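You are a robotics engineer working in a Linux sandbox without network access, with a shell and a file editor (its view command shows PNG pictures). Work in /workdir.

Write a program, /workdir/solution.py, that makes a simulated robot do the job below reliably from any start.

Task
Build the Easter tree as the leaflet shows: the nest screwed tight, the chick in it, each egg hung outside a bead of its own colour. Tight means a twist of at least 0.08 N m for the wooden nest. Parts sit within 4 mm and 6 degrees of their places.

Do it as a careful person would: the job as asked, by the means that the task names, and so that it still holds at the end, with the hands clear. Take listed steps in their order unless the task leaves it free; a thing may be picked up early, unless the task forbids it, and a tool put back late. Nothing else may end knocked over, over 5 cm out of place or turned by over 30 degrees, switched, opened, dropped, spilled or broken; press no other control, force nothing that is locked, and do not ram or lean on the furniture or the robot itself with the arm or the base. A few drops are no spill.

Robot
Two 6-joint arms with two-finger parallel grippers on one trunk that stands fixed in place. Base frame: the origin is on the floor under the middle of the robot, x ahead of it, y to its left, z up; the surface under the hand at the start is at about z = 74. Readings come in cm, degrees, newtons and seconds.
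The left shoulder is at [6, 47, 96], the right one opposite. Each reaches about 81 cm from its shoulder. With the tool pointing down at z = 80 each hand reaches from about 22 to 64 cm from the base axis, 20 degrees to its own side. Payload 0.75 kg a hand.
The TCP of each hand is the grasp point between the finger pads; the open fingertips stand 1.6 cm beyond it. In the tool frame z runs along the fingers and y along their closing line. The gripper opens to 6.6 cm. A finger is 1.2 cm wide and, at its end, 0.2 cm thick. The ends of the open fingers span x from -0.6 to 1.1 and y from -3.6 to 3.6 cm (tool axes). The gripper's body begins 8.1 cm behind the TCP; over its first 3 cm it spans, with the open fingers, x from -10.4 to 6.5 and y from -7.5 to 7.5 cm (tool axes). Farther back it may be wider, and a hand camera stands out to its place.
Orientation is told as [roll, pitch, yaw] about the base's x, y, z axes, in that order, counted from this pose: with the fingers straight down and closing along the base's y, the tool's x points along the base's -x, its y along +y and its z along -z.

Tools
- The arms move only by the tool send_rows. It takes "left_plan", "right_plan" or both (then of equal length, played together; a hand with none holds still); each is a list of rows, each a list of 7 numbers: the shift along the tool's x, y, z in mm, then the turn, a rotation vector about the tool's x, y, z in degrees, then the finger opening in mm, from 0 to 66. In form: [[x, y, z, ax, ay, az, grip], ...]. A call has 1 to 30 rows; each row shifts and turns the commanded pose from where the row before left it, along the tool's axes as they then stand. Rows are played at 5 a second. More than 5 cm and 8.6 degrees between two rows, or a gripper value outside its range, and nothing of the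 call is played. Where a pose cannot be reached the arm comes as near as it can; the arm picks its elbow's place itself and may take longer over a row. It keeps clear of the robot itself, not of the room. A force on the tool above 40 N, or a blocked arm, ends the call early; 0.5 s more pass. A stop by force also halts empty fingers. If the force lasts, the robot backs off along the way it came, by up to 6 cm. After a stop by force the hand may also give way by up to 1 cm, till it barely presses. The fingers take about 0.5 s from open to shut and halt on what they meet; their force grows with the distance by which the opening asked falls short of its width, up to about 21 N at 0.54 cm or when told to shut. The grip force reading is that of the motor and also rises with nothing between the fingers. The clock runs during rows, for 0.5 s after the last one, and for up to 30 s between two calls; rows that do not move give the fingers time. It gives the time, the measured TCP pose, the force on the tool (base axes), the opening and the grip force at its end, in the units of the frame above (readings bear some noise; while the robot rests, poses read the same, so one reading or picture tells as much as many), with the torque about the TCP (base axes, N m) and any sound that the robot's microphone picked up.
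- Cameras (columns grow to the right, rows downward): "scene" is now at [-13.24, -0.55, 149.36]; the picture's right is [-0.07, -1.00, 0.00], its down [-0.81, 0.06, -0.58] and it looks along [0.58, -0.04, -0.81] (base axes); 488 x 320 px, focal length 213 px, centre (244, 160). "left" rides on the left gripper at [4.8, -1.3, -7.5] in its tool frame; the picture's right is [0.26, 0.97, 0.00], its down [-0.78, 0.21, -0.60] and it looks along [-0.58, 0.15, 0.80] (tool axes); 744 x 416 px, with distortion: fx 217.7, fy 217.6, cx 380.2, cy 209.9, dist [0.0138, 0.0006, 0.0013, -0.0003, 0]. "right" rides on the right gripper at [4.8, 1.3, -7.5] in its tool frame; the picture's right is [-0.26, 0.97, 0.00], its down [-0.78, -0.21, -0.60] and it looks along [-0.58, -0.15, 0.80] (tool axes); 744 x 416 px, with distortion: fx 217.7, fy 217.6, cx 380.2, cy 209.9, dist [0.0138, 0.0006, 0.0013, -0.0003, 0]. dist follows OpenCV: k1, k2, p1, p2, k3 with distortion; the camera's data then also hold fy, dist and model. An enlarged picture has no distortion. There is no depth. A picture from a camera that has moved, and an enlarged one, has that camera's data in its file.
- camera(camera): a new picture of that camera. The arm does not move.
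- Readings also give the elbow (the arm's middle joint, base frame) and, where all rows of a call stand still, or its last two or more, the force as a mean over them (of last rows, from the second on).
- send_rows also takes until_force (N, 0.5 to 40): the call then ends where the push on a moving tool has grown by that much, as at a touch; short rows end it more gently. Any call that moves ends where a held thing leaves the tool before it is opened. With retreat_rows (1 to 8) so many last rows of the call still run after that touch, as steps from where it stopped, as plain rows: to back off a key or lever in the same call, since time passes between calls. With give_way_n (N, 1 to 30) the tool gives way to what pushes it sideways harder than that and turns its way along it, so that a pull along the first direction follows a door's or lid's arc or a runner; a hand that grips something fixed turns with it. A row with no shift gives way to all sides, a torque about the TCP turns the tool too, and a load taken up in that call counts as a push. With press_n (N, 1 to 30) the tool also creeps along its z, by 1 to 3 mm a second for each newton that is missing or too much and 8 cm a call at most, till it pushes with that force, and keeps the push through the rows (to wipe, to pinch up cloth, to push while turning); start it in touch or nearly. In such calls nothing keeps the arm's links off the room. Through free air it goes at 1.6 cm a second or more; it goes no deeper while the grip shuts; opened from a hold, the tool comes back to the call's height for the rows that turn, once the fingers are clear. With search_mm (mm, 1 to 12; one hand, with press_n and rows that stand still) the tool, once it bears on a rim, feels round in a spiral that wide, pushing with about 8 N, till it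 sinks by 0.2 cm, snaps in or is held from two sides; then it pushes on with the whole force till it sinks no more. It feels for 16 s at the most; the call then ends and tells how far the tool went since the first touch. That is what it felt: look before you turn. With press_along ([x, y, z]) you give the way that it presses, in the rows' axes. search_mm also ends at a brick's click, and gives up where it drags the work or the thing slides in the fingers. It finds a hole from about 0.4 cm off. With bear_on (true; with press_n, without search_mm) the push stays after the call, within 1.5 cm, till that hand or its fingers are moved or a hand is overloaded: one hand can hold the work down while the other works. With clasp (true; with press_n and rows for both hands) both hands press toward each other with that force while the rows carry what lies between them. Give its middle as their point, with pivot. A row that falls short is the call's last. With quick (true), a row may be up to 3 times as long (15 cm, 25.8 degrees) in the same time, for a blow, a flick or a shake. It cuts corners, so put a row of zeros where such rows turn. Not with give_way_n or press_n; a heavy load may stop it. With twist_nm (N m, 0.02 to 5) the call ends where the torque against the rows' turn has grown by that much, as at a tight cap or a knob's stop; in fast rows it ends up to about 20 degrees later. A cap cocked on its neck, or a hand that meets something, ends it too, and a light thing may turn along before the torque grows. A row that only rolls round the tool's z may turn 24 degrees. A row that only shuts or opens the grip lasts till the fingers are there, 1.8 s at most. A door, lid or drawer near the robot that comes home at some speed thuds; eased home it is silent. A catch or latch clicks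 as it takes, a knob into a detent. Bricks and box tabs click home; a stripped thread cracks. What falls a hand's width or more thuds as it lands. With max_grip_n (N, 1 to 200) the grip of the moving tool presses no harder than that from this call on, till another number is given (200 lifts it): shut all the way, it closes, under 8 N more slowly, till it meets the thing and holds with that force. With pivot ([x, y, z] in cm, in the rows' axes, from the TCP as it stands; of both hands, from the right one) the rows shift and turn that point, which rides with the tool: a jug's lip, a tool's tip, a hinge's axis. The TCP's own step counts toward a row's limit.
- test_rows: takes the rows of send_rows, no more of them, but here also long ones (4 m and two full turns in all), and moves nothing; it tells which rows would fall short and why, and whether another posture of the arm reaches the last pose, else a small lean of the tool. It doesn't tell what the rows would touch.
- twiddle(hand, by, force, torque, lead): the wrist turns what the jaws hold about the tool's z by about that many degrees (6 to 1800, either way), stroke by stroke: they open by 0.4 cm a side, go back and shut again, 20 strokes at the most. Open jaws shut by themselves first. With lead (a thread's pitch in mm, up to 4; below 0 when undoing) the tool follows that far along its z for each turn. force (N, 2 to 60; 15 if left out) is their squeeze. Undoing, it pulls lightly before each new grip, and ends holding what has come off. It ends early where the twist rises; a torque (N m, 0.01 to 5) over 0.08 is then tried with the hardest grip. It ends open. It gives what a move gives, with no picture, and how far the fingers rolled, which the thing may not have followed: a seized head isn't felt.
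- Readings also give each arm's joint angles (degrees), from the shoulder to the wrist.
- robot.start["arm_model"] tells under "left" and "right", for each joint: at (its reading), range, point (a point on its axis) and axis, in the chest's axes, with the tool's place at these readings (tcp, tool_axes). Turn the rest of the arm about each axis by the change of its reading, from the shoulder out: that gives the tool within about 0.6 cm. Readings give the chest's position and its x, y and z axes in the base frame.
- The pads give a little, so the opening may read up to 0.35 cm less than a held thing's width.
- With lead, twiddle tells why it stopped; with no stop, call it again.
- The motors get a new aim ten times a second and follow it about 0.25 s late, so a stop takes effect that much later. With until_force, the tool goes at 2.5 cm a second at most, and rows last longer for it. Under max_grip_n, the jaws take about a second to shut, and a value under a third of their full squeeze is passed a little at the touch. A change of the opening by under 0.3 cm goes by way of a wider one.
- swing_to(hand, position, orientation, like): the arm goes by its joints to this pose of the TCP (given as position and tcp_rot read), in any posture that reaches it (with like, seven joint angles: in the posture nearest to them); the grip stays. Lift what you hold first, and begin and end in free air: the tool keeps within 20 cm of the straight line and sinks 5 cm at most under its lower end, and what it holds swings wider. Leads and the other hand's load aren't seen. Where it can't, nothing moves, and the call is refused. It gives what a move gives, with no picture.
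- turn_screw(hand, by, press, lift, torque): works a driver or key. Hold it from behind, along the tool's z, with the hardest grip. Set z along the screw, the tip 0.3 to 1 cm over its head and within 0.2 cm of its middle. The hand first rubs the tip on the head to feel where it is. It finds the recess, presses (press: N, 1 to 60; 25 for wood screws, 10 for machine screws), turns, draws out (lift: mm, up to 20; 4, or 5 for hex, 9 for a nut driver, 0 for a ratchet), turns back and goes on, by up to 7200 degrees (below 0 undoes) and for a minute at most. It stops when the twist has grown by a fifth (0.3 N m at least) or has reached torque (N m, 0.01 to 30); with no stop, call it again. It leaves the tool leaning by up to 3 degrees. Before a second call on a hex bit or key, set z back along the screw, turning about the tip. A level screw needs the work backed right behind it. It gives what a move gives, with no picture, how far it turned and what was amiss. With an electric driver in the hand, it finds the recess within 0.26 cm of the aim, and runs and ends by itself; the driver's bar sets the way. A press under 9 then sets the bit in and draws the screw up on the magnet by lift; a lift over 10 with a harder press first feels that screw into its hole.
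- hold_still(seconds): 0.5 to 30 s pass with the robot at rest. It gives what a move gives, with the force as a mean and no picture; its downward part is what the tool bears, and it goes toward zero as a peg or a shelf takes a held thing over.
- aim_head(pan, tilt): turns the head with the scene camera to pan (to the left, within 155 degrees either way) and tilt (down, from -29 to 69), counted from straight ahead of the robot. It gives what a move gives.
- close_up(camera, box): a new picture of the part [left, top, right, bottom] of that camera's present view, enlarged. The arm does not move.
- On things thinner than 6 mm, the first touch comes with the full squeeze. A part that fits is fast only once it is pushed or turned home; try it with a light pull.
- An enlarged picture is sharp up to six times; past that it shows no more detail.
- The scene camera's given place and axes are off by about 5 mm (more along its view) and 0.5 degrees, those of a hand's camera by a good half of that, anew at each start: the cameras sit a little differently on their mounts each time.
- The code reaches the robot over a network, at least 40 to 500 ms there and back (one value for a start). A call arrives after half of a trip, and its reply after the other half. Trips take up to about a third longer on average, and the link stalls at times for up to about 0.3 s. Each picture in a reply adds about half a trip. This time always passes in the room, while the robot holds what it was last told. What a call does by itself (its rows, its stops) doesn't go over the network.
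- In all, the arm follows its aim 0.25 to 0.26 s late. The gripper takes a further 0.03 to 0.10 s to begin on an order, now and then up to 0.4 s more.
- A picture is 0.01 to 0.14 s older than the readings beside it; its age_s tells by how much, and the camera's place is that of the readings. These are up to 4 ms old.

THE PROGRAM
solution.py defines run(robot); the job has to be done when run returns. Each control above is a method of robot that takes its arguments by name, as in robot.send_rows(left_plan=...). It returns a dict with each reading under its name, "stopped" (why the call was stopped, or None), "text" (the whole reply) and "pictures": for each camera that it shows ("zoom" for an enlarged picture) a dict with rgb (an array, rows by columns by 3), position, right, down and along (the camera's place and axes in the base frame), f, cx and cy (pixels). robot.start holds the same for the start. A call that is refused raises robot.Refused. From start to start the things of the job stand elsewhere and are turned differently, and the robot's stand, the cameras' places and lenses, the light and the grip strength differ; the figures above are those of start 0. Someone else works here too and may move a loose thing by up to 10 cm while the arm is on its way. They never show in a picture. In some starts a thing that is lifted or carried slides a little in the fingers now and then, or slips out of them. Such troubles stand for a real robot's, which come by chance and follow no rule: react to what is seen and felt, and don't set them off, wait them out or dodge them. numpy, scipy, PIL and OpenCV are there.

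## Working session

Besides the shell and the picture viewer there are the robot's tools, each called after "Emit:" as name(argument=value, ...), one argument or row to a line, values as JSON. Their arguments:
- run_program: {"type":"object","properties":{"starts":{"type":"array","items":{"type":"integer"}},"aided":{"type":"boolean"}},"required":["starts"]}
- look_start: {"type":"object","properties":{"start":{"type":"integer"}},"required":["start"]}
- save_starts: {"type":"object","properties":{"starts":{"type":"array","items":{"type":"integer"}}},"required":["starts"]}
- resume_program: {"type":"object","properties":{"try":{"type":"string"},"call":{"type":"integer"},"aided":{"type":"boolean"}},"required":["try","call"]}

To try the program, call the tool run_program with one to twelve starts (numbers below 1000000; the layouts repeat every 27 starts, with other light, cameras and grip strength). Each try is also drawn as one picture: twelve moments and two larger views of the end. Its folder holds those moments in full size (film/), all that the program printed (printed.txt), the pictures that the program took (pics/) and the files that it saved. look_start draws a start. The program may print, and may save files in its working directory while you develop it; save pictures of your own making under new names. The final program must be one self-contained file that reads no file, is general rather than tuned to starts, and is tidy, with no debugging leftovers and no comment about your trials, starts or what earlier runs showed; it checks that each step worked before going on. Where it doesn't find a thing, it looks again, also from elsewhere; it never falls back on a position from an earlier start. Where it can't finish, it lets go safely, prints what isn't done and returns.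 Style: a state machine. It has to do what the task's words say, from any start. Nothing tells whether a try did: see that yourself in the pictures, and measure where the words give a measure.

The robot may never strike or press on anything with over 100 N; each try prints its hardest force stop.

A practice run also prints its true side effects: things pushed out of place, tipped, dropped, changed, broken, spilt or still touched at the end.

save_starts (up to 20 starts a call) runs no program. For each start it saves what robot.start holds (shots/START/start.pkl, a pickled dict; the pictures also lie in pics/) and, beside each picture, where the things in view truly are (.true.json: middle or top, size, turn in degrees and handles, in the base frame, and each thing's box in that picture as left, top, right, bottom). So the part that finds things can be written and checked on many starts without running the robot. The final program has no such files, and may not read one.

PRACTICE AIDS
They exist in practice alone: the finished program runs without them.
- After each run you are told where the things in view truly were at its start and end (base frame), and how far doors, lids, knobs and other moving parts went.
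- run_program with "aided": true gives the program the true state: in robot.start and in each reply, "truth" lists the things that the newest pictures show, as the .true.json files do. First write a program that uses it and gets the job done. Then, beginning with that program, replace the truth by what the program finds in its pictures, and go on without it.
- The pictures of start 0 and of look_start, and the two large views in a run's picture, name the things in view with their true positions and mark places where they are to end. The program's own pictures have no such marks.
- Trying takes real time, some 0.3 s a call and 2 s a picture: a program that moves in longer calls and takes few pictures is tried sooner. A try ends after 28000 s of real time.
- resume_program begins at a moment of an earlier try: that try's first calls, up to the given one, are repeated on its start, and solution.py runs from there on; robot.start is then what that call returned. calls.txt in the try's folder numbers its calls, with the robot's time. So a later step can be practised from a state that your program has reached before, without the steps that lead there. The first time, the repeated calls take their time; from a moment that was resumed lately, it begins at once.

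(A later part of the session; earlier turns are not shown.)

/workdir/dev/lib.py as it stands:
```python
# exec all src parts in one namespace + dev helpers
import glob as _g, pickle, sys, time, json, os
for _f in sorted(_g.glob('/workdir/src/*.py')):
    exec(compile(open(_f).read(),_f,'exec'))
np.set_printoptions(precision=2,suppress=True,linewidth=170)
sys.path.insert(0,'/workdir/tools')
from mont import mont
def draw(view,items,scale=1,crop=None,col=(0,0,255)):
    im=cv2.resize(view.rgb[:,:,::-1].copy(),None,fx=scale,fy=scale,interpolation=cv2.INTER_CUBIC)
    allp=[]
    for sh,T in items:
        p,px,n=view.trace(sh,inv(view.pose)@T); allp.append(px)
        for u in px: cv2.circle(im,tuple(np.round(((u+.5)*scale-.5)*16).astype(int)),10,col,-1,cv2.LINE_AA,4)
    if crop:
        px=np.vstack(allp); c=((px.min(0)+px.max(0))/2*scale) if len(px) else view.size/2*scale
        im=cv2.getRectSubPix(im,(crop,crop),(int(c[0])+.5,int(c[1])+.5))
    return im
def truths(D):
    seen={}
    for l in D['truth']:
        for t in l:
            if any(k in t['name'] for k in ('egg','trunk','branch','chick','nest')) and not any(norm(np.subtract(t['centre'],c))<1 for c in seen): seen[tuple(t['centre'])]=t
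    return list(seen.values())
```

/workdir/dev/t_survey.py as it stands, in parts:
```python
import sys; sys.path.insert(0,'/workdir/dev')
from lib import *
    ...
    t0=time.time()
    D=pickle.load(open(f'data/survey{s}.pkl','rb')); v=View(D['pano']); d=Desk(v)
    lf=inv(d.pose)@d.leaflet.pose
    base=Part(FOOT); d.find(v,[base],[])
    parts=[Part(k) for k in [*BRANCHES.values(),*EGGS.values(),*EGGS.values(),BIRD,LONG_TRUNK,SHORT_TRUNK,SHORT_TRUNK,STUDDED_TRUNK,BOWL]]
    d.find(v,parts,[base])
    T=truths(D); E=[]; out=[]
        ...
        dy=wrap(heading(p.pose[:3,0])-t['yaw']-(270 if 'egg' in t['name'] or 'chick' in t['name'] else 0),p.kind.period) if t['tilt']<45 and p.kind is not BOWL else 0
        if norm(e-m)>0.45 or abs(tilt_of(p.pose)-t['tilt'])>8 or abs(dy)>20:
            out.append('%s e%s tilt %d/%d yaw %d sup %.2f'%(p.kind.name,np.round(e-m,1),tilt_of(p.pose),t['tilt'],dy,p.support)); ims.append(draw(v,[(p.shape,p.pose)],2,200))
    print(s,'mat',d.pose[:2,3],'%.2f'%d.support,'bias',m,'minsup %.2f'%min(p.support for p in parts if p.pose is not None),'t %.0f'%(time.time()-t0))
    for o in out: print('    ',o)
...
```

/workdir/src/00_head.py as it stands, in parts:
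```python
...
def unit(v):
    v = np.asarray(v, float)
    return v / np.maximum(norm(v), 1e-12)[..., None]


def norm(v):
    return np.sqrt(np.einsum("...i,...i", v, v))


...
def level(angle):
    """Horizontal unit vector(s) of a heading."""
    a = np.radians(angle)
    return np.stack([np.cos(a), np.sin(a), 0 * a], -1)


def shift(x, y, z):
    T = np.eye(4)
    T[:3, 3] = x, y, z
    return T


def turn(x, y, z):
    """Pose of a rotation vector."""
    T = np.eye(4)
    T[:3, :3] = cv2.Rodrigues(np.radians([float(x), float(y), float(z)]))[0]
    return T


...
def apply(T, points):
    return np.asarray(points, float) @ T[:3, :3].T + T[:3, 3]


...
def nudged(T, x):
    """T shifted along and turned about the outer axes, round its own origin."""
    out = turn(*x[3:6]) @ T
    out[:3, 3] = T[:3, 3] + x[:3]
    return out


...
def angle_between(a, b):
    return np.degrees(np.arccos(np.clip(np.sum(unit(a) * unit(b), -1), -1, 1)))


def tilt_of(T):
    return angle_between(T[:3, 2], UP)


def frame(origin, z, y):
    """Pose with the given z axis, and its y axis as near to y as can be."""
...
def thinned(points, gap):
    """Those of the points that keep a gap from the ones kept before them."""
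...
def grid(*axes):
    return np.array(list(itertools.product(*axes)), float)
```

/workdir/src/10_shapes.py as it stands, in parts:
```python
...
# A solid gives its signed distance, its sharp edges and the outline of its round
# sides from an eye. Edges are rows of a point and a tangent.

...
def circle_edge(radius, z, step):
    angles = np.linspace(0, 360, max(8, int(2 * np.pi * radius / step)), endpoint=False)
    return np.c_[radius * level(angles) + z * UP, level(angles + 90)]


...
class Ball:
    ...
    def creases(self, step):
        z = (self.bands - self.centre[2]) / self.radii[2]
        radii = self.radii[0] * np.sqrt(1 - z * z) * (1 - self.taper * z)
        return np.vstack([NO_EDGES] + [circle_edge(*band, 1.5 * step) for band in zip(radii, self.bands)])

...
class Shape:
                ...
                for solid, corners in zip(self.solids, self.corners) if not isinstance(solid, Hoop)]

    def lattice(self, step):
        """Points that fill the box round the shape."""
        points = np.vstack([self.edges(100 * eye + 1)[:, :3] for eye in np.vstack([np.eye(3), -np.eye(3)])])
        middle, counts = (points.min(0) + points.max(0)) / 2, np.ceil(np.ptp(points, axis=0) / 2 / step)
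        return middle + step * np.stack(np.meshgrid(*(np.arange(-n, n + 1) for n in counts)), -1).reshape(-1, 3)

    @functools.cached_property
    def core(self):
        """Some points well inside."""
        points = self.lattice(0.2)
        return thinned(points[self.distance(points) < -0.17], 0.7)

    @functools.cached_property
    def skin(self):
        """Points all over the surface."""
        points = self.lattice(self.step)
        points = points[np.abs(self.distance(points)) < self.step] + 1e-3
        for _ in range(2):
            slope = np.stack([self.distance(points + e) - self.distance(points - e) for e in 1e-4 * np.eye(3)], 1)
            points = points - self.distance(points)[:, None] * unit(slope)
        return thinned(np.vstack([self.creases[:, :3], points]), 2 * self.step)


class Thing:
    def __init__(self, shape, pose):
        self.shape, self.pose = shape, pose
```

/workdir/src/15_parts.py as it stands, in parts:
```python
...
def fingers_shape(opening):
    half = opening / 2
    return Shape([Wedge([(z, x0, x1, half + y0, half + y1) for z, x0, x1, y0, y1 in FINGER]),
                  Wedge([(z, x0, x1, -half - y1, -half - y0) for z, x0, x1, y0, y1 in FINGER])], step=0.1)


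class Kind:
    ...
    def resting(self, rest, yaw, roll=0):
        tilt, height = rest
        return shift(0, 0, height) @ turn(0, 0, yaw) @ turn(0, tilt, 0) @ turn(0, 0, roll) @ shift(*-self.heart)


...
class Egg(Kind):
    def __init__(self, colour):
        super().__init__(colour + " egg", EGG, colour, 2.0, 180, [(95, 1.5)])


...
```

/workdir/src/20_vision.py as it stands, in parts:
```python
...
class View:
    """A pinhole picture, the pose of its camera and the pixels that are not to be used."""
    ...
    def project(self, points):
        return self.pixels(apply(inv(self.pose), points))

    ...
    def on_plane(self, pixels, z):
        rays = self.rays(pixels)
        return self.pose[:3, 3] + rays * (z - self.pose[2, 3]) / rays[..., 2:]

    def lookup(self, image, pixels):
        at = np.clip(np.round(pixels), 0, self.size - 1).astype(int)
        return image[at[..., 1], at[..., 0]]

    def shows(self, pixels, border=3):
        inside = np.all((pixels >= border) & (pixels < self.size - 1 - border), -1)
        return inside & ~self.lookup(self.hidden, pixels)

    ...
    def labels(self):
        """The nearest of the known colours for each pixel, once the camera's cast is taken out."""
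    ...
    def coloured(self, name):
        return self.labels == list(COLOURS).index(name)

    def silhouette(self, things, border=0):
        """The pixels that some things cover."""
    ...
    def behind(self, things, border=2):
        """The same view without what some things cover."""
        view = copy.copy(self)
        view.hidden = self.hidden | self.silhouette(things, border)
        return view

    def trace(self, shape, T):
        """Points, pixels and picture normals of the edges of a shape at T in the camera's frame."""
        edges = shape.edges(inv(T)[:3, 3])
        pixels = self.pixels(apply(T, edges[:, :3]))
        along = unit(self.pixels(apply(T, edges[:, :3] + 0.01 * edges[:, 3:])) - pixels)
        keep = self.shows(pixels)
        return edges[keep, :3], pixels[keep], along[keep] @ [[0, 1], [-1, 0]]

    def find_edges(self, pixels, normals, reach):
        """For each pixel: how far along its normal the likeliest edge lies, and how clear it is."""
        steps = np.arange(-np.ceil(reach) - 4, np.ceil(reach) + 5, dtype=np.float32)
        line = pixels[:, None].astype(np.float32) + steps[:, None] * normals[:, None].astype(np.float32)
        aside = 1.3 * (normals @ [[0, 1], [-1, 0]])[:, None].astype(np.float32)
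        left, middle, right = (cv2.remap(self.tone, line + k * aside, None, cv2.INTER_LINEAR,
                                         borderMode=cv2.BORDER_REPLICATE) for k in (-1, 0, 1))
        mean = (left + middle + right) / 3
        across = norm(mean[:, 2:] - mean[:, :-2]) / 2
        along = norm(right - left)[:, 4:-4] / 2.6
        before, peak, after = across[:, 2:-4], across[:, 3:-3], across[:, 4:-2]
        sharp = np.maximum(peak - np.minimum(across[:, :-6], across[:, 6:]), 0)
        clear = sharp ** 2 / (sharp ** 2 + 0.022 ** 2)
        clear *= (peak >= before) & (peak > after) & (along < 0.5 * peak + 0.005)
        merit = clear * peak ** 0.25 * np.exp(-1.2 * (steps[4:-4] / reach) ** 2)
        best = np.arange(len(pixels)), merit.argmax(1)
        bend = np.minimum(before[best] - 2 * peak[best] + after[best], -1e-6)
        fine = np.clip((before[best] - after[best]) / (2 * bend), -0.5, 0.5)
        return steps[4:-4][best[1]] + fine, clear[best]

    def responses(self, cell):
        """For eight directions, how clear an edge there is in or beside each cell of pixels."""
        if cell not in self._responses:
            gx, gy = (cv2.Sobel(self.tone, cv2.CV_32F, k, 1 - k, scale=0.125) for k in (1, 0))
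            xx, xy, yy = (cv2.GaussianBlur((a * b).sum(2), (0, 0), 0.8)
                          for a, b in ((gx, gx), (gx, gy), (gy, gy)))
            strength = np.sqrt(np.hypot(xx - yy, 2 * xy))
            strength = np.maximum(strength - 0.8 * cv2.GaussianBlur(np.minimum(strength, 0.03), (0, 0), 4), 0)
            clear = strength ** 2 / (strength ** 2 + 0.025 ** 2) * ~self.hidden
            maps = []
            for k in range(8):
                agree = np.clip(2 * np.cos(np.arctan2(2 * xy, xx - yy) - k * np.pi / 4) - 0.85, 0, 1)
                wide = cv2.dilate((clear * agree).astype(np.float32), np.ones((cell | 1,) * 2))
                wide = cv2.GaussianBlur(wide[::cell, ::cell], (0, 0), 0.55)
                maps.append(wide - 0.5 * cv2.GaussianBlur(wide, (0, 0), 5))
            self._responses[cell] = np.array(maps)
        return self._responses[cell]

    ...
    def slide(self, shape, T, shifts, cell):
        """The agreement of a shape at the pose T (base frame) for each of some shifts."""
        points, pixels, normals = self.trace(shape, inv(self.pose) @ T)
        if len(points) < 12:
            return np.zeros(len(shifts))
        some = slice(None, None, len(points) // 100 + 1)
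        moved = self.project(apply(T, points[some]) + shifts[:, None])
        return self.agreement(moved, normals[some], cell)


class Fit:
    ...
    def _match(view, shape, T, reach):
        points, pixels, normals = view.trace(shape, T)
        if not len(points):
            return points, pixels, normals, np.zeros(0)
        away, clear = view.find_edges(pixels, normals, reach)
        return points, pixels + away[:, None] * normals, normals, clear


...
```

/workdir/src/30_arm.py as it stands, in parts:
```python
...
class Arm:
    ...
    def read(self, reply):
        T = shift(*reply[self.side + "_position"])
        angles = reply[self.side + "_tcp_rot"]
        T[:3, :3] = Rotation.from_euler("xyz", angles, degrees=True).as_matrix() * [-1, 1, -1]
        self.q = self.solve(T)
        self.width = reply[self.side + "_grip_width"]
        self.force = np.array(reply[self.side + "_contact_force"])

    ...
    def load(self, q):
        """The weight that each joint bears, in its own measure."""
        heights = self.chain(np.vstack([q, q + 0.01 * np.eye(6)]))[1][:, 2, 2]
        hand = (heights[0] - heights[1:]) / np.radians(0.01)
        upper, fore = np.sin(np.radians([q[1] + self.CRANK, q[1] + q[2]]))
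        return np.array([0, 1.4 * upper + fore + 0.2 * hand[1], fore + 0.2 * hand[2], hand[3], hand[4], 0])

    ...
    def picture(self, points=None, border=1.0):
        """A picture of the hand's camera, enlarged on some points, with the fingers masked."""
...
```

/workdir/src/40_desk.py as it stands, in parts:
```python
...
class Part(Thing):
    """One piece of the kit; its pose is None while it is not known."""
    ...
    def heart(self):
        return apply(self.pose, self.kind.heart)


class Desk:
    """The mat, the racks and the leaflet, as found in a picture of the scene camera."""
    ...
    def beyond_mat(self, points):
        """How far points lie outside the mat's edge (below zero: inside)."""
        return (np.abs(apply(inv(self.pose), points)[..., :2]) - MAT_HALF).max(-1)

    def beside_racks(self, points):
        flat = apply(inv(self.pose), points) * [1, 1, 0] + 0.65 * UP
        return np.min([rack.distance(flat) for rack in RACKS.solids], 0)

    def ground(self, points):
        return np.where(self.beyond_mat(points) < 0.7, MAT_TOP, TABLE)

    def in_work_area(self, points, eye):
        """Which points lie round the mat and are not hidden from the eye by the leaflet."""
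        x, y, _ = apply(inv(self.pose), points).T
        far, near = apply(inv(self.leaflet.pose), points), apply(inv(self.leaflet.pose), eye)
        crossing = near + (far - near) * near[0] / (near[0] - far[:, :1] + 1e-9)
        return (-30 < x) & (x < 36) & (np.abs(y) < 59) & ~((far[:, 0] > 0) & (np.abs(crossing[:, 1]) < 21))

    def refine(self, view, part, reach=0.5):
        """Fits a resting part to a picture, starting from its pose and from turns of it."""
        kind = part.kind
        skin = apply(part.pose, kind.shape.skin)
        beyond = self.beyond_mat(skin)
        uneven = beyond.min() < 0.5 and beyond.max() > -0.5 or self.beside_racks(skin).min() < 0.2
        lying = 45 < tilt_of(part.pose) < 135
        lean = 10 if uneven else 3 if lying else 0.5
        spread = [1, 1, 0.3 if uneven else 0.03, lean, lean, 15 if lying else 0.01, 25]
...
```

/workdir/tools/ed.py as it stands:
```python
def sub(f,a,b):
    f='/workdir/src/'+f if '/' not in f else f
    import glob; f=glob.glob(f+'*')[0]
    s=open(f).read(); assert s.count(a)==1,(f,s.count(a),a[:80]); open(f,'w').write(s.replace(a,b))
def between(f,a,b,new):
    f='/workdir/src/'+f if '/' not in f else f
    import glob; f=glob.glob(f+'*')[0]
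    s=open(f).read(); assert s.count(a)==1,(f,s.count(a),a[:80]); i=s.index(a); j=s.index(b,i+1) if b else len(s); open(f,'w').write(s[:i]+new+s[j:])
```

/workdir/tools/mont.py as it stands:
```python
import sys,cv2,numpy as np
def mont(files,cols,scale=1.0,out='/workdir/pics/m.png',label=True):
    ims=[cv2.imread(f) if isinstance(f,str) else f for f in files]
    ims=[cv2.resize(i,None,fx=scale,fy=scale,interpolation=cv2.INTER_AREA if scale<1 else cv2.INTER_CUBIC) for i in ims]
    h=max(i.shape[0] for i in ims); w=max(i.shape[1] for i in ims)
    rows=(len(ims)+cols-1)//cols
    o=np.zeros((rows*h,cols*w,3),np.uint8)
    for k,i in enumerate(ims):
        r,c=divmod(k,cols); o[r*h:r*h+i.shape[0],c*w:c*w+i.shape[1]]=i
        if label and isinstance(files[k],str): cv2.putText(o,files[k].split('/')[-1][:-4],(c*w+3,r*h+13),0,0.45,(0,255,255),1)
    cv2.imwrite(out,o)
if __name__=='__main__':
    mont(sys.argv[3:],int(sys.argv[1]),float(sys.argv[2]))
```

View /workdir/pics/m.png

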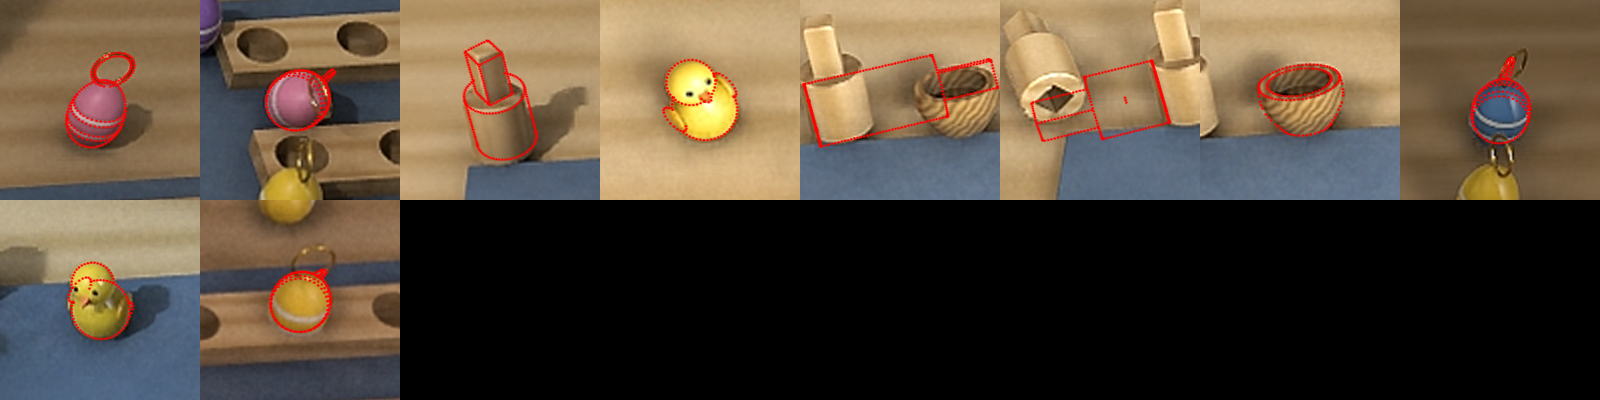

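```bash
cd /workdir && python3 - <<'EOF'
exec(open('tools/ed.py').read())
sub('10','''# sides from an eye. Edges are rows of a point and a tangent.''','''# sides from an eye. Edges are rows of a point and a tangent; a tangent of double
# length marks an edge that is known to be lighter on its left.''')
sub('10','''        return np.vstack([NO_EDGES] + [circle_edge(*band, 1.5 * step) for band in zip(radii, self.bands)])''',
'''        return np.vstack([NO_EDGES] + [circle_edge(radius, height, 1.5 * step) * np.repeat([1, way], 3)
                                       for radius, height, way in zip(radii, self.bands, itertools.cycle((2, -2)))])''')
sub('20','''        along = unit(self.pixels(apply(T, edges[:, :3] + 0.01 * edges[:, 3:])) - pixels)
''','''        along = unit(self.pixels(apply(T, edges[:, :3] + 0.01 * edges[:, 3:])) - pixels)
''')
sub('20','''        return edges[keep, :3], pixels[keep], along[keep] @ [[0, 1], [-1, 0]]''','''        return edges[keep], pixels[keep], along[keep] @ [[0, -1], [1, 0]]''')
sub('20','"""Points, pixels and picture normals of the edges of a shape at T in the camera\'s frame."""','"""The edges of a shape at T in the camera\'s frame, their pixels and their normals in the picture."""')
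sub('20','def find_edges(self, pixels, normals, reach):','def find_edges(self, pixels, normals, lighter, reach):')
sub('20','''        merit = clear * peak''','''        clear *= ~lighter[:, None] | ((mean[:, 5:-3] - mean[:, 3:-5]).sum(2) > 0)
        merit = clear * peak''')
sub('20','''        points, pixels, normals = self.trace(shape, inv(self.pose) @ T)
        if len(points) < 12:
            return np.zeros(len(shifts))
        some = slice(None, None, len(points) // 100 + 1)
        moved = self.project(apply(T, points[some]) + shifts[:, None])
''','''        T = inv(self.pose) @ T
        edges, _, normals = self.trace(shape, T)
        if len(edges) < 12:
            return np.zeros(len(shifts))
        some = slice(None, None, len(edges) // 100 + 1)
        moved = self.pixels(apply(T, edges[some, :3]) + (shifts @ self.pose[:3, :3])[:, None])
''')
sub('20','''        points, pixels, normals = view.trace(shape, T)
        if not len(points):
            return points, pixels, normals, np.zeros(0)
        away, clear = view.find_edges(pixels, normals, reach)
        return points, pixels + away[:, None] * normals, normals, clear
''','''        edges, pixels, normals = view.trace(shape, T)
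        if not len(edges):
            return edges[:, :3], pixels, normals, np.zeros(0)
        away, clear = view.find_edges(pixels, normals, norm(edges[:, 3:]) > 1.5, reach)
        return edges[:, :3], pixels + away[:, None] * normals, normals, clear
''')
between('20','    def responses','            maps = []','''    @functools.cached_property
    def contours(self):
        """How clear an edge there is at each pixel, and twice its direction."""
        gx, gy = (cv2.Sobel(self.tone, cv2.CV_32F, k, 1 - k, scale=0.125) for k in (1, 0))
        xx, xy, yy = (cv2.GaussianBlur((a * b).sum(2), (0, 0), 0.8) for a, b in ((gx, gx), (gx, gy), (gy, gy)))
        strength = np.sqrt(np.hypot(xx - yy, 2 * xy))
        strength = np.maximum(strength - 0.8 * cv2.GaussianBlur(np.minimum(strength, 0.03), (0, 0), 4), 0)
        return strength ** 2 / (strength ** 2 + 0.025 ** 2), np.arctan2(2 * xy, xx - yy)

    def clutter(self, thing):
        """The length of the edges that run through a thing and are not its own."""
        own = np.zeros(self.hidden.shape, np.uint8)
        pixels = np.round(self.trace(thing.shape, inv(self.pose) @ thing.pose)[1]).astype(int)
        own[pixels[:, 1], pixels[:, 0]] = 1
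        scale = self.f / norm(thing.pose[:3, 3] - self.pose[:3, 3])
        plain = self.silhouette([thing]) & ~self.hidden & (cv2.dilate(own, np.ones((int(scale / 5) + 5,) * 2)) == 0)
        return np.sum(self.contours[0][plain] > 0.5) / 3 / scale

    def responses(self, cell):
        """For eight directions, how clear an edge there is in or beside each cell of pixels."""
        if cell not in self._responses:
            clear, direction = self.contours
''')
sub('20','''                agree = np.clip(2 * np.cos(np.arctan2(2 * xy, xx - yy) - k * np.pi / 4) - 0.85, 0, 1)''','''                agree = np.clip(2 * np.cos(direction - k * np.pi / 4) - 0.85, 0, 1) * ~self.hidden''')
sub('20','''        view.hidden = self.hidden | self.silhouette(things, border)
''','''        view.hidden, view._responses = self.hidden | self.silhouette(things, border), {}
''')
between('40','    def refine',None,'''    def refine(self, views, part, reach=0.5, thorough=True):
        """Fits a resting part to pictures, starting from its pose and, if thorough, from turns of it."""
        kind = part.kind
        skin = apply(part.pose, kind.shape.skin)
        beyond = self.beyond_mat(skin)
        uneven = beyond.min() < 0.5 and beyond.max() > -0.5 or self.beside_racks(skin).min() < 0.2
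        lying = 30 < tilt_of(part.pose) < 150
        lean = 10 if uneven else 3 if lying else 0.5
        spread = [1, 1, 0.3 if uneven else 0.03, lean, lean, 15 if lying else 0.01, 25]
        pixels = max([4] + [reach * view.f / norm(part.heart - view.pose[:3, 3]) for view in views])
        reaches = np.maximum(pixels * 0.65 ** np.arange(np.log(pixels) / 0.43), 2)

        def attempt(guess):
            def pose(x):
                return nudged(guess, x[:6]) @ turn(0, 0, x[6]) @ shift(*-kind.heart)

            def scene(x):
                T, slack = pose(x), np.r_[0, 0, x[7:]].reshape(-1, 2)
                return [(view, kind.shape, shift(*aside, 0) @ inv(view.pose) @ T) for view, aside in zip(views, slack)]

            fit = Fit(scene, spread + [0.1] * (2 * len(views) - 2), reaches)
            merit = (fit.support - 0.3) * fit.count * kind.shape.step
            if merit >= part.merit:
                part.pose, part.support, part.merit = pose(fit.x), fit.shares[0], merit

        part.merit = -np.inf
        attempt(part.pose @ shift(*kind.heart))
        if thorough and not isinstance(kind, Branch) and part.support > 0.2:
            first = part.pose @ shift(*kind.heart)
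            for way in level(np.arange(0, 360 if uneven and not lying else 0, 90)):
                attempt(nudged(first, np.r_[0, 0, 0, 18 * way]))
            first = part.pose @ shift(*kind.heart)
            for roll in range(30, 0 if kind is BOWL else kind.period, 30):
                attempt(first @ turn(0, 0, roll))
            attempt(part.pose @ shift(*kind.heart))
        return part

    def guesses(self, view, kind, count, where):
        """The likeliest resting poses of a kind of part in the free pixels of a picture."""
        mask = view.coloured(kind.colour) & ~view.hidden
        eye = view.pose[:3, 3]
        spots = apply(self.pose, grid(np.arange(-30, 36, 0.35), np.arange(-59, 59, 0.35), [0]))
        spots = spots[where(spots)]
        spots[:, 2] = self.ground(spots)
        scale = view.f / norm(view.on_plane(view.size / 2, MAT_TOP) - eye)
        cell = max(2, int(round(0.28 * scale)))
        likely = cv2.blur(mask.astype(np.float32), (int(2.4 * scale),) * 2) > 0.45
        if kind.colour == "wood":
            busy = [cv2.blur(np.maximum(one, 0), (13, 13)) for one in view.responses(cell)]
            likely &= cv2.resize(np.sort(busy, 0)[:5].sum(0), tuple(view.size)) > BUSY
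        found = []
        for rest in kind.rests:
            hearts = spots + rest[1] * UP
            pixels = view.project(hearts)
            chosen = spots[view.shows(pixels) & view.lookup(likely, pixels) & self.in_work_area(hearts, eye)]
            if not len(chosen):
                continue
            groups = cKDTree(thinned(chosen[::7], 0.12 * norm(eye - chosen[0]))).query(chosen)[1]
            step = 2.5 if isinstance(kind, Branch) else 360 if kind in (BOWL, FOOT) else 12 if rest[0] else 30
            for near in (chosen[groups == group] for group in np.unique(groups)):
                for yaw in np.arange(0, 360 if rest[0] else kind.period, step):
                    T, middle = kind.resting(rest, yaw), near.mean(0)
                    score = view.slide(kind.shape, shift(*middle) @ T, near - middle, cell)
                    top = np.argsort(-score)[:30]
                    inside = view.project(apply(T, kind.shape.core) + near[top, None])
                    score = (score[top] + (0.1 if rest[0] else 0.14)) * view.lookup(mask, inside).mean(1)
                    found += [(score[k], shift(*near[top[k]]) @ T) for k in np.argsort(-score)[:6]]
        parts = []
        for _, T in sorted(found, key=lambda item: -item[0]):
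            part = Part(kind, T)
            if len(parts) < count and all(norm(part.heart - other.heart) > 1.5 or
                                          angle_between(T[:3, 2], other.pose[:3, 2]) > 40 for other in parts):
                parts.append(part)
        return parts

    def find(self, views, missing, known, where=lambda spots: spots[:, 0] > 0):
        """Gives poses to as many of the missing parts as the first picture shows."""
        for colour in dict.fromkeys(part.kind.colour for part in missing):
            wanted = [part for part in missing if part.kind.colour == colour]
            mask = views[0].coloured(colour)
            free = [view.behind(known + [self.leaflet]) for view in views]
            blank = free[0].behind([self.racks] if colour == "wood" else [])
            options = [self.refine(free, guess) for kind in dict.fromkeys(part.kind for part in wanted)
                       for guess in self.guesses(blank, kind, 4 + 2 * len(wanted), where)]
            for option in options:
                option.merit += 1.5 * (tilt_of(option.pose) < 30)
                if isinstance(option.kind, Trunk):
                    option.merit -= 0.5 * blank.clutter(option)
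            taken = views[0].silhouette(known)
            for option in sorted(options, key=lambda option: -option.merit):
                part = next((part for part in wanted if part.kind is option.kind and part.pose is None), None)
                cover = views[0].silhouette([option])
                option.dbg = (taken[cover].mean(), mask[cover].mean())
                if part and option.support > 0.42 and option.merit > 2 and np.mean((mask & ~taken)[cover]) > 0.5:
                    part.pose, part.support, part.merit = option.pose, option.support, option.merit
                    taken |= cover
                    known = known + [part]
            self.options = options

BUSY = 0.04

''')
sub('20','''        return self.labels == list(COLOURS).index(name)''','''        glare = name == "wood" and self.smooth[..., 0] > 240
        return (self.labels == list(COLOURS).index(name)) | glare''')
sub('dev/t_survey.py','d.find(v,[base],[])','d.find([v],[base],[])')
sub('dev/t_survey.py','d.find(v,parts,[base])','d.find([v],parts,[base])')
sub('dev/t_survey.py',"if norm(e-m)>0.45 or","if norm(e-m)>0.75 and not ('egg' in t['name'] and norm(e)>5 and p.support>.65) or norm(e)<5 and (")
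sub('dev/t_survey.py',"abs(dy)>20:","abs(dy)>20):")
sub('dev/t_survey.py',"'t %.0f'%","'minmerit %.1f'%min(p.merit for p in parts if p.pose is not None),'t %.0f'%")
EOF
OMP_NUM_THREADS=1 python3 dev/t_survey.py 0 5 9 22 10 12 15 & OMP_NUM_THREADS=1 python3 dev/t_survey.py 6 13 18 19 24 26; wait
```

```text
6 mat [ 50.38 -17.41] 0.89 bias [-0.08 -0.38 -0.  ] minsup 0.43 minmerit 2.0 t 21
     pink egg e[0.1 0.1 0.2] tilt 30/41 yaw 17 sup 0.45
     blue egg e[ 1.5 -1.2 -1.7] tilt 95/0 yaw -39 sup 0.50
     short trunk piece e[ 0.2  0.1 -0.3] tilt 0/13 yaw 39 sup 0.43
13 mat [ 40.67 -21.52] 0.90 bias [0.25 0.5  0.  ] minsup 0.49 minmerit 6.8 t 15
     pink egg e[ 0.5  2.4 -0.4] tilt 101/82 yaw 0 sup 0.49
18 mat [ 40.92 -12.16] 0.92 bias [ 0.36 -0.16 -0.  ] minsup 0.51 minmerit 6.1 t 18
     MISSING long trunk piece
     blue egg e[ 1.5 -1.2 -1.7] tilt 95/0 yaw 5 sup 0.51
     short trunk piece e[-27.    0.7   0.4] tilt 0/12 yaw -18 sup 0.59
19 mat [41.02 -6.94] 0.88 bias [ 0.56  0.06 -0.  ] minsup 0.43 minmerit 3.9 t 14
     blue egg e[ 1.8 -0.6 -1.7] tilt 95/0 yaw 33 sup 0.43
24 mat [ 40.14 -12.01] 0.87 bias [-0.35 -0.01 -0.  ] minsup 0.59 minmerit 6.1 t 16
26 mat [ 45.32 -12.45] 0.85 bias [-0.21 -0.46 -0.  ] minsup 0.54 minmerit 7.4 t 17
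     chick e[ 0.3 -0.2 -0. ] tilt 0/0 yaw 39 sup 0.62
0 mat [ 40.47 -11.86] 0.90 bias [-0.04  0.17 -0.  ] minsup 0.56 minmerit 7.6 t 18
5 mat [ 45.28 -10.92] 0.94 bias [-0.21  1.06  0.  ] minsup 0.52 minmerit 7.0 t 16
9 mat [ 45.77 -22.62] 0.93 bias [ 0.3  -0.57 -0.  ] minsup 0.50 minmerit 6.2 t 17
     blue egg e[12.  -7.9 -2.3] tilt 94/0 yaw 46 sup 0.50
22 mat [ 40.76 -22.23] 0.91 bias [ 0.26 -0.21 -0.  ] minsup 0.50 minmerit 7.1 t 21
     yellow egg e[-2.4  0.  -0.2] tilt 97/82 yaw 0 sup 0.50
10 mat [ 40.96 -11.84] 0.92 bias [ 0.45  0.16 -0.  ] minsup 0.50 minmerit 6.0 t 15
     MISSING long trunk piece
     blue egg e[ 1.7 -1.  -1.7] tilt 96/0 yaw 4 sup 0.50
12 mat [ 40.26 -11.74] 0.92 bias [-0.27  0.29 -0.  ] minsup 0.64 minmerit 8.0 t 15
15 mat [ 50.52 -12.17] 0.88 bias [ 0.03 -0.15 -0.  ] minsup 0.51 minmerit 5.9 t 19
     MISSING blue egg
```

```bash
cd /workdir && python3 - <<'EOF'
exec(open('tools/ed.py').read())
sub('20','along[keep] @ [[0, -1], [1, 0]]','along[keep] @ [[0, 1], [-1, 0]]')
sub('40','''            likely &= cv2.resize(np.sort(busy, 0)[:5].sum(0), tuple(view.size)) > BUSY''','''            busy = cv2.dilate(np.sort(busy, 0)[:5].sum(0), np.ones((int(5 * kind.heart[2] - 4),) * 2))
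            likely &= cv2.resize(busy, tuple(view.size)) > BUSY''')
EOF
cat > /tmp/d.py <<'EOF'
import sys; sys.path.insert(0,'/workdir/dev')
from lib import *
ims=[]
for s in (18,19):
    D=pickle.load(open(f'data/survey{s}.pkl','rb')); v=View(D['pano']); d=Desk(v)
    P=[Part(EGGS['blue']) for _ in range(2)]; d.find([v],P,[])
    for o in sorted(d.options,key=lambda o:-o.merit)[:6]:
        print(s,o.heart,'%d sup %.2f merit %.1f'%(tilt_of(o.pose),o.support,o.merit),np.array(o.dbg)); ims.append(draw(v,[(o.shape,o.pose)],3,220))
    c=v.project(P[0].heart).astype(int); ims.append(cv2.resize(cv2.applyColorMap(v.labels[c[1]-36:c[1]+36,c[0]-36:c[0]+36]*36,cv2.COLORMAP_JET),(220,220),interpolation=0))
mont(ims,7)
EOF
python3 /tmp/d.py
```

```text
18 [ 61.08 -57.98  76.  ] 0 sup 0.50 merit 8.4 [0.   0.49]
18 [ 39.09 -56.82  75.5 ] 93 sup 0.47 merit 6.0 [0.   0.56]
18 [ 61.46 -58.25  75.5 ] 95 sup 0.50 merit 5.9 [0.   0.54]
18 [ 61.32 -58.16  75.5 ] 88 sup 0.44 merit 5.1 [0.97 0.53]
18 [ 39.18 -56.76  75.5 ] 97 sup 0.37 merit 2.4 [0.98 0.56]
18 [ 39.16 -56.83  75.5 ] 95 sup 0.36 merit 2.2 [0.93 0.53]
19 [ 48.16 -51.01  75.5 ] 100 sup 0.55 merit 8.0 [0.   0.58]
19 [ 63.88 -36.75  76.  ] 0 sup 0.44 merit 6.8 [0.   0.45]
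19 [ 64.65 -37.13  75.5 ] 95 sup 0.45 merit 4.6 [0.  0.5]
19 [ 48.15 -50.76  75.5 ] 96 sup 0.36 merit 2.1 [0.91 0.54]
19 [ 64.42 -36.96  75.5 ] 94 sup 0.36 merit 2.1 [0.   0.47]
19 [ 47.99 -50.34  75.5 ] 94 sup 0.34 merit 1.3 [0.82 0.54]
```

View /workdir/pics/m.png

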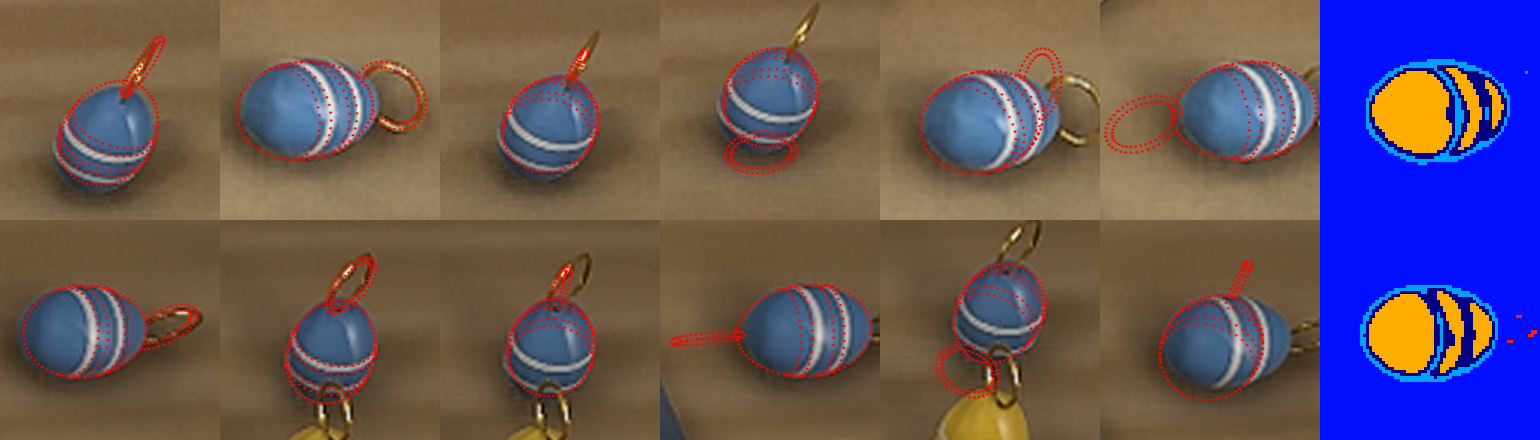

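```bash
cd /workdir && python3 - <<'EOF'
exec(open('tools/ed.py').read())
sub('20','along[keep] @ [[0, 1], [-1, 0]]','along[keep] @ [[0, -1], [1, 0]]')
sub('40','''                if part and option.support > 0.42 and option.merit > 2 and np.mean((mask & ~taken)[cover]) > 0.5:''','''                if part and option.merit > 2 and mask[cover].mean() > 0.33 and taken[cover].mean() < 0.5:''')
EOF
OMP_NUM_THREADS=1 python3 dev/t_survey.py 0 5 9 22 10 12 15 & OMP_NUM_THREADS=1 python3 dev/t_survey.py 6 13 18 19 24 26; wait
```

```text
6 mat [ 50.38 -17.41] 0.89 bias [-0.08 -0.38 -0.  ] minsup 0.43 minmerit 2.0 t 23
     pink egg e[0.1 0.1 0.2] tilt 30/41 yaw 17 sup 0.45
     short trunk piece e[ 0.2  0.1 -0.3] tilt 0/13 yaw 39 sup 0.43
13 mat [ 40.67 -21.52] 0.90 bias [0.25 0.5  0.  ] minsup 0.49 minmerit 6.8 t 17
     pink egg e[ 0.5  2.4 -0.4] tilt 101/82 yaw 0 sup 0.49
18 mat [ 40.92 -12.16] 0.92 bias [ 0.3  -0.16 -0.  ] minsup 0.59 minmerit 8.1 t 19
     MISSING long trunk piece
     short trunk piece e[-27.    0.7   0.4] tilt 0/12 yaw -18 sup 0.59
     nest e[ 0.7  0.1 -0.4] tilt 20/19 yaw 0 sup 0.70
19 mat [41.02 -6.94] 0.88 bias [ 0.56  0.08 -0.  ] minsup 0.60 minmerit 7.7 t 17
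24 mat [ 40.14 -12.01] 0.87 bias [-0.35 -0.01 -0.  ] minsup 0.59 minmerit 6.1 t 20
26 mat [ 45.32 -12.45] 0.85 bias [-0.21 -0.46 -0.  ] minsup 0.54 minmerit 7.4 t 23
     chick e[ 0.3 -0.2 -0. ] tilt 0/0 yaw 39 sup 0.62
0 mat [ 40.47 -11.86] 0.90 bias [-0.04  0.18 -0.  ] minsup 0.56 minmerit 7.6 t 18
5 mat [ 45.28 -10.92] 0.94 bias [-0.21  1.06  0.  ] minsup 0.52 minmerit 6.9 t 18
9 mat [ 45.77 -22.62] 0.93 bias [ 0.3  -0.57 -0.  ] minsup 0.57 minmerit 8.2 t 18
22 mat [ 40.76 -22.23] 0.91 bias [ 0.26 -0.21 -0.  ] minsup 0.50 minmerit 7.1 t 25
     yellow egg e[-2.4  0.  -0.2] tilt 97/82 yaw 0 sup 0.50
10 mat [ 40.96 -11.84] 0.92 bias [ 0.45  0.18 -0.  ] minsup 0.60 minmerit 7.7 t 18
12 mat [ 40.26 -11.74] 0.92 bias [-0.27  0.29 -0.  ] minsup 0.64 minmerit 8.0 t 19
15 mat [ 50.52 -12.17] 0.88 bias [ 0.02 -0.15 -0.  ] minsup 0.51 minmerit 5.9 t 24
```

```bash
cd /workdir && cat > /tmp/d.py <<'EOF'
import sys; sys.path.insert(0,'/workdir/dev')
from lib import *
ims=[]
for s,k,at in ((18,LONG_TRUNK,(30,20.5)),(13,EGGS['pink'],(57,-66)),(22,EGGS['yellow'],(62,-55)),(6,SHORT_TRUNK,(69,20))):
    D=pickle.load(open(f'data/survey{s}.pkl','rb')); v=View(D['pano']); d=Desk(v)
    P=[Part(k)]; d.find([v],P,[],lambda p:norm(p[:,:2]-at)<6)
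    for o in sorted(d.options,key=lambda o:-o.merit)[:3]:
        print(s,o.heart,'%d sup %.2f merit %.1f'%(tilt_of(o.pose),o.support,o.merit),np.array(o.dbg),'%.1f'%v.clutter(o)); ims.append(draw(v,[(o.shape,o.pose)],2.5,250))
mont(ims,6)
EOF
python3 /tmp/d.py
```

```text
18 [30.37 20.4  77.85] 0 sup 0.74 merit 15.6 [0.   0.66] 10.0
18 [29.11 19.79 77.85] 0 sup 0.30 merit -7.2 [0.8  0.54] 17.2
18 [31.93 21.12 76.2 ] 92 sup 0.32 merit -7.8 [0.85 0.57] 17.0
13 [ 57.49 -64.99  75.46] 101 sup 0.49 merit 6.8 [0.   0.84] 4.2
13 [ 57.49 -65.34  75.5 ] 96 sup 0.45 merit 4.7 [0.98 0.83] 8.3
13 [ 57.41 -64.59  75.5 ] 94 sup 0.29 merit -0.4 [0.93 0.79] 10.1
22 [ 62.64 -56.18  75.5 ] 97 sup 0.50 merit 7.1 [0.   0.69] 5.4
22 [ 62.64 -56.18  75.5 ] 97 sup 0.50 merit 7.1 [1.   0.69] 5.4
22 [ 62.73 -56.13  75.5 ] 93 sup 0.46 merit 5.3 [0.97 0.69] 5.7
6 [69.47 19.82 75.7 ] 0 sup 0.42 merit 2.3 [0. 1.] 7.4
6 [69.12 20.05 75.6 ] 90 sup 0.42 merit 0.1 [0.89 0.99] 10.2
6 [68.37 19.52 75.61] 84 sup 0.40 merit -0.0 [0.56 0.99] 8.2
```

View /workdir/pics/m.png

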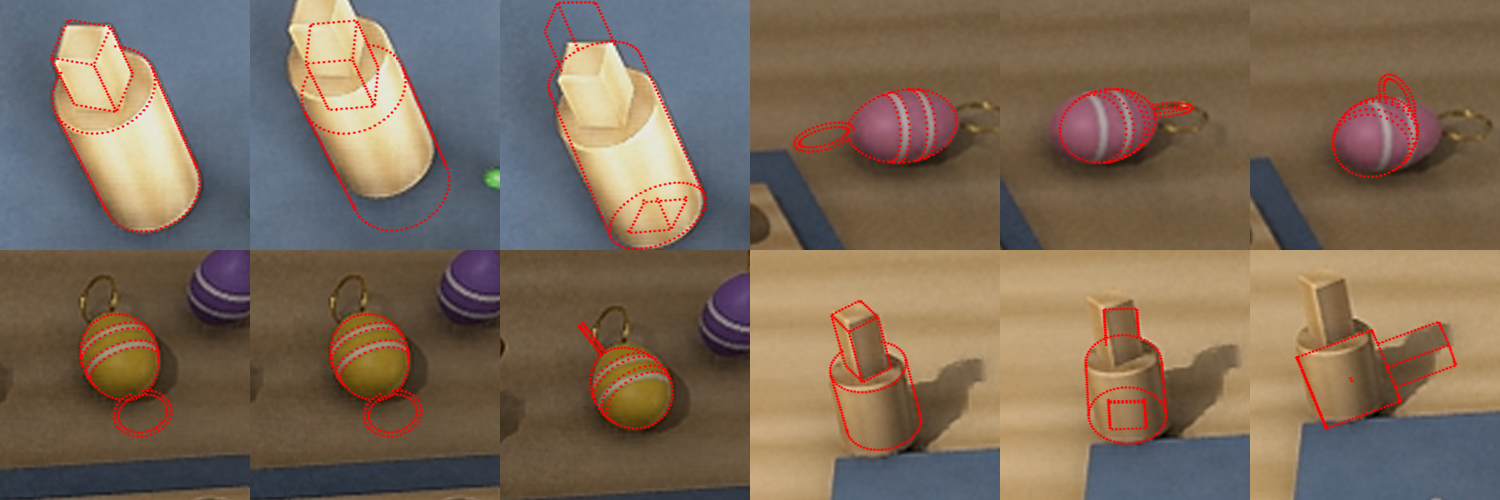

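```bash
cd /workdir && python3 - <<'EOF'
exec(open('tools/ed.py').read())
sub('20','self.smooth[..., 0] > 240','self.smooth[..., 0] > 205')
sub('15','[(95, 1.5)]','[(96, 1.5), (82, 1.55)]')
sub('40','beyond.min() < 0.5 and','beyond.min() < 1.3 and')
sub('40','4 + 2 * len(wanted), where','4 + 3 * len(wanted), where')
EOF
OMP_NUM_THREADS=1 python3 dev/t_survey.py 22 18 15 & OMP_NUM_THREADS=1 python3 dev/t_survey.py 6 13 5; wait
cat > /tmp/f.py <<'EOF'
import sys; sys.path.insert(0,'/workdir/dev')
from lib import *
ims=[]
for s in (0,5,6,9,10,12,13,15):
  D=pickle.load(open(f'data/survey{s}.pkl','rb'))
  for side in ('right','left'):
    V=[(View(D[side,op][0]),fingers_shape(D[side,op][1])) for op in (6.6,2.0)]; M=D[side,2.0][3]
    f=Fit(lambda x:[(v,sh,inv(nudged(M,x))) for v,sh in V],[.25,.25,.35,.35,.35,.35],(20,14,10,6,4,2.5,2))
    print(s,side,[D[side,op][1] for op in (6.6,2.0)],f.x,f.doubt,'%.2f'%f.support)
    if s in (0,5):
        for v,sh in V: v.pose=nudged(M,f.x); ims.append(draw(v,[(sh,np.eye(4))]))
mont(ims,4,.55)
EOF
python3 /tmp/f.py
```

```text
6 mat [ 50.38 -17.41] 0.89 bias [-0.08 -0.38 -0.  ] minsup 0.45 minmerit 5.7 t 29
     pink egg e[0.1 0.1 0.2] tilt 30/41 yaw 17 sup 0.45
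13 mat [ 40.67 -21.52] 0.90 bias [0.25 0.5  0.  ] minsup 0.48 minmerit 6.6 t 22
     pink egg e[ 0.5  2.4 -0.3] tilt 101/82 yaw 0 sup 0.48
5 mat [ 45.28 -10.92] 0.94 bias [-0.21  1.06  0.  ] minsup 0.52 minmerit 6.9 t 24
22 mat [ 40.76 -22.23] 0.91 bias [ 0.25 -0.21 -0.  ] minsup 0.49 minmerit 7.0 t 33
     yellow egg e[-2.5  0.1 -0.2] tilt 99/82 yaw 0 sup 0.49
18 mat [ 40.92 -12.16] 0.92 bias [ 0.37 -0.16 -0.  ] minsup 0.61 minmerit 8.1 t 25
15 mat [ 50.52 -12.17] 0.88 bias [ 0.02 -0.15 -0.  ] minsup 0.51 minmerit 5.9 t 29
0 right [6.6, 2.02] [ 0.07 -0.16  0.05  0.2  -0.04 -0.12] [0.03 0.03 0.03 0.17 0.21 0.11] 0.76
0 left [6.6, 1.98] [-0.01  0.05 -0.25  0.04  0.04  0.27] [0.03 0.03 0.03 0.17 0.2  0.11] 0.88
5 right [6.6, 2.02] [-0.26 -0.09  0.53 -0.16 -0.02 -0.03] [0.02 0.03 0.02 0.16 0.19 0.1 ] 0.84
5 left [6.6, 2.0] [-0.13  0.26  0.4   0.18 -0.04 -0.27] [0.02 0.03 0.02 0.16 0.19 0.11] 0.85
6 right [6.61, 2.02] [-0.35 -0.34  0.36 -0.31 -0.04  0.46] [0.02 0.03 0.02 0.17 0.2  0.11] 0.76
6 left [6.61, 2.02] [ 0.08 -0.19 -0.33  0.16 -0.28  0.01] [0.03 0.03 0.03 0.17 0.2  0.11] 0.85
9 right [6.6, 2.05] [ 0.16  0.06 -0.12 -0.14 -0.15 -0.18] [0.03 0.03 0.03 0.17 0.22 0.11] 0.74
9 left [6.6, 2.05] [ 0.04 -0.23 -0.39  0.15 -0.04 -0.36] [0.03 0.03 0.03 0.16 0.2  0.1 ] 0.87
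10 right [6.59, 2.03] [-0.01  0.09 -0.37 -0.15 -0.15  0.11] [0.03 0.03 0.03 0.17 0.21 0.11] 0.81
10 left [6.59, 2.03] [ 0.11  0.02 -0.06  0.3  -0.21 -0.16] [0.03 0.03 0.03 0.17 0.2  0.11] 0.84
12 right [6.6, 1.98] [-0.48 -0.26  0.46 -0.01 -0.09  0.14] [0.02 0.03 0.02 0.17 0.19 0.1 ] 0.80
12 left [6.6, 2.05] [-0.23  0.19  0.02  0.01 -0.09  0.01] [0.02 0.03 0.03 0.16 0.19 0.1 ] 0.86
13 right [6.61, 2.07] [ 0.26  0.06  0.05 -0.16 -0.14  0.21] [0.03 0.03 0.03 0.17 0.22 0.11] 0.73
13 left [6.61, 2.07] [-0.38  0.04  0.56  0.01 -0.12  0.06] [0.02 0.03 0.02 0.16 0.19 0.1 ] 0.81
15 right [6.61, 1.96] [-0.06 -0.08 -0.19 -0.1  -0.07  0.15] [0.03 0.04 0.03 0.18 0.21 0.12] 0.72
15 left [6.61, 1.99] [-0.07 -0.04  0.44  0.14 -0.08 -0.04] [0.02 0.03 0.03 0.16 0.19 0.11] 0.81
```

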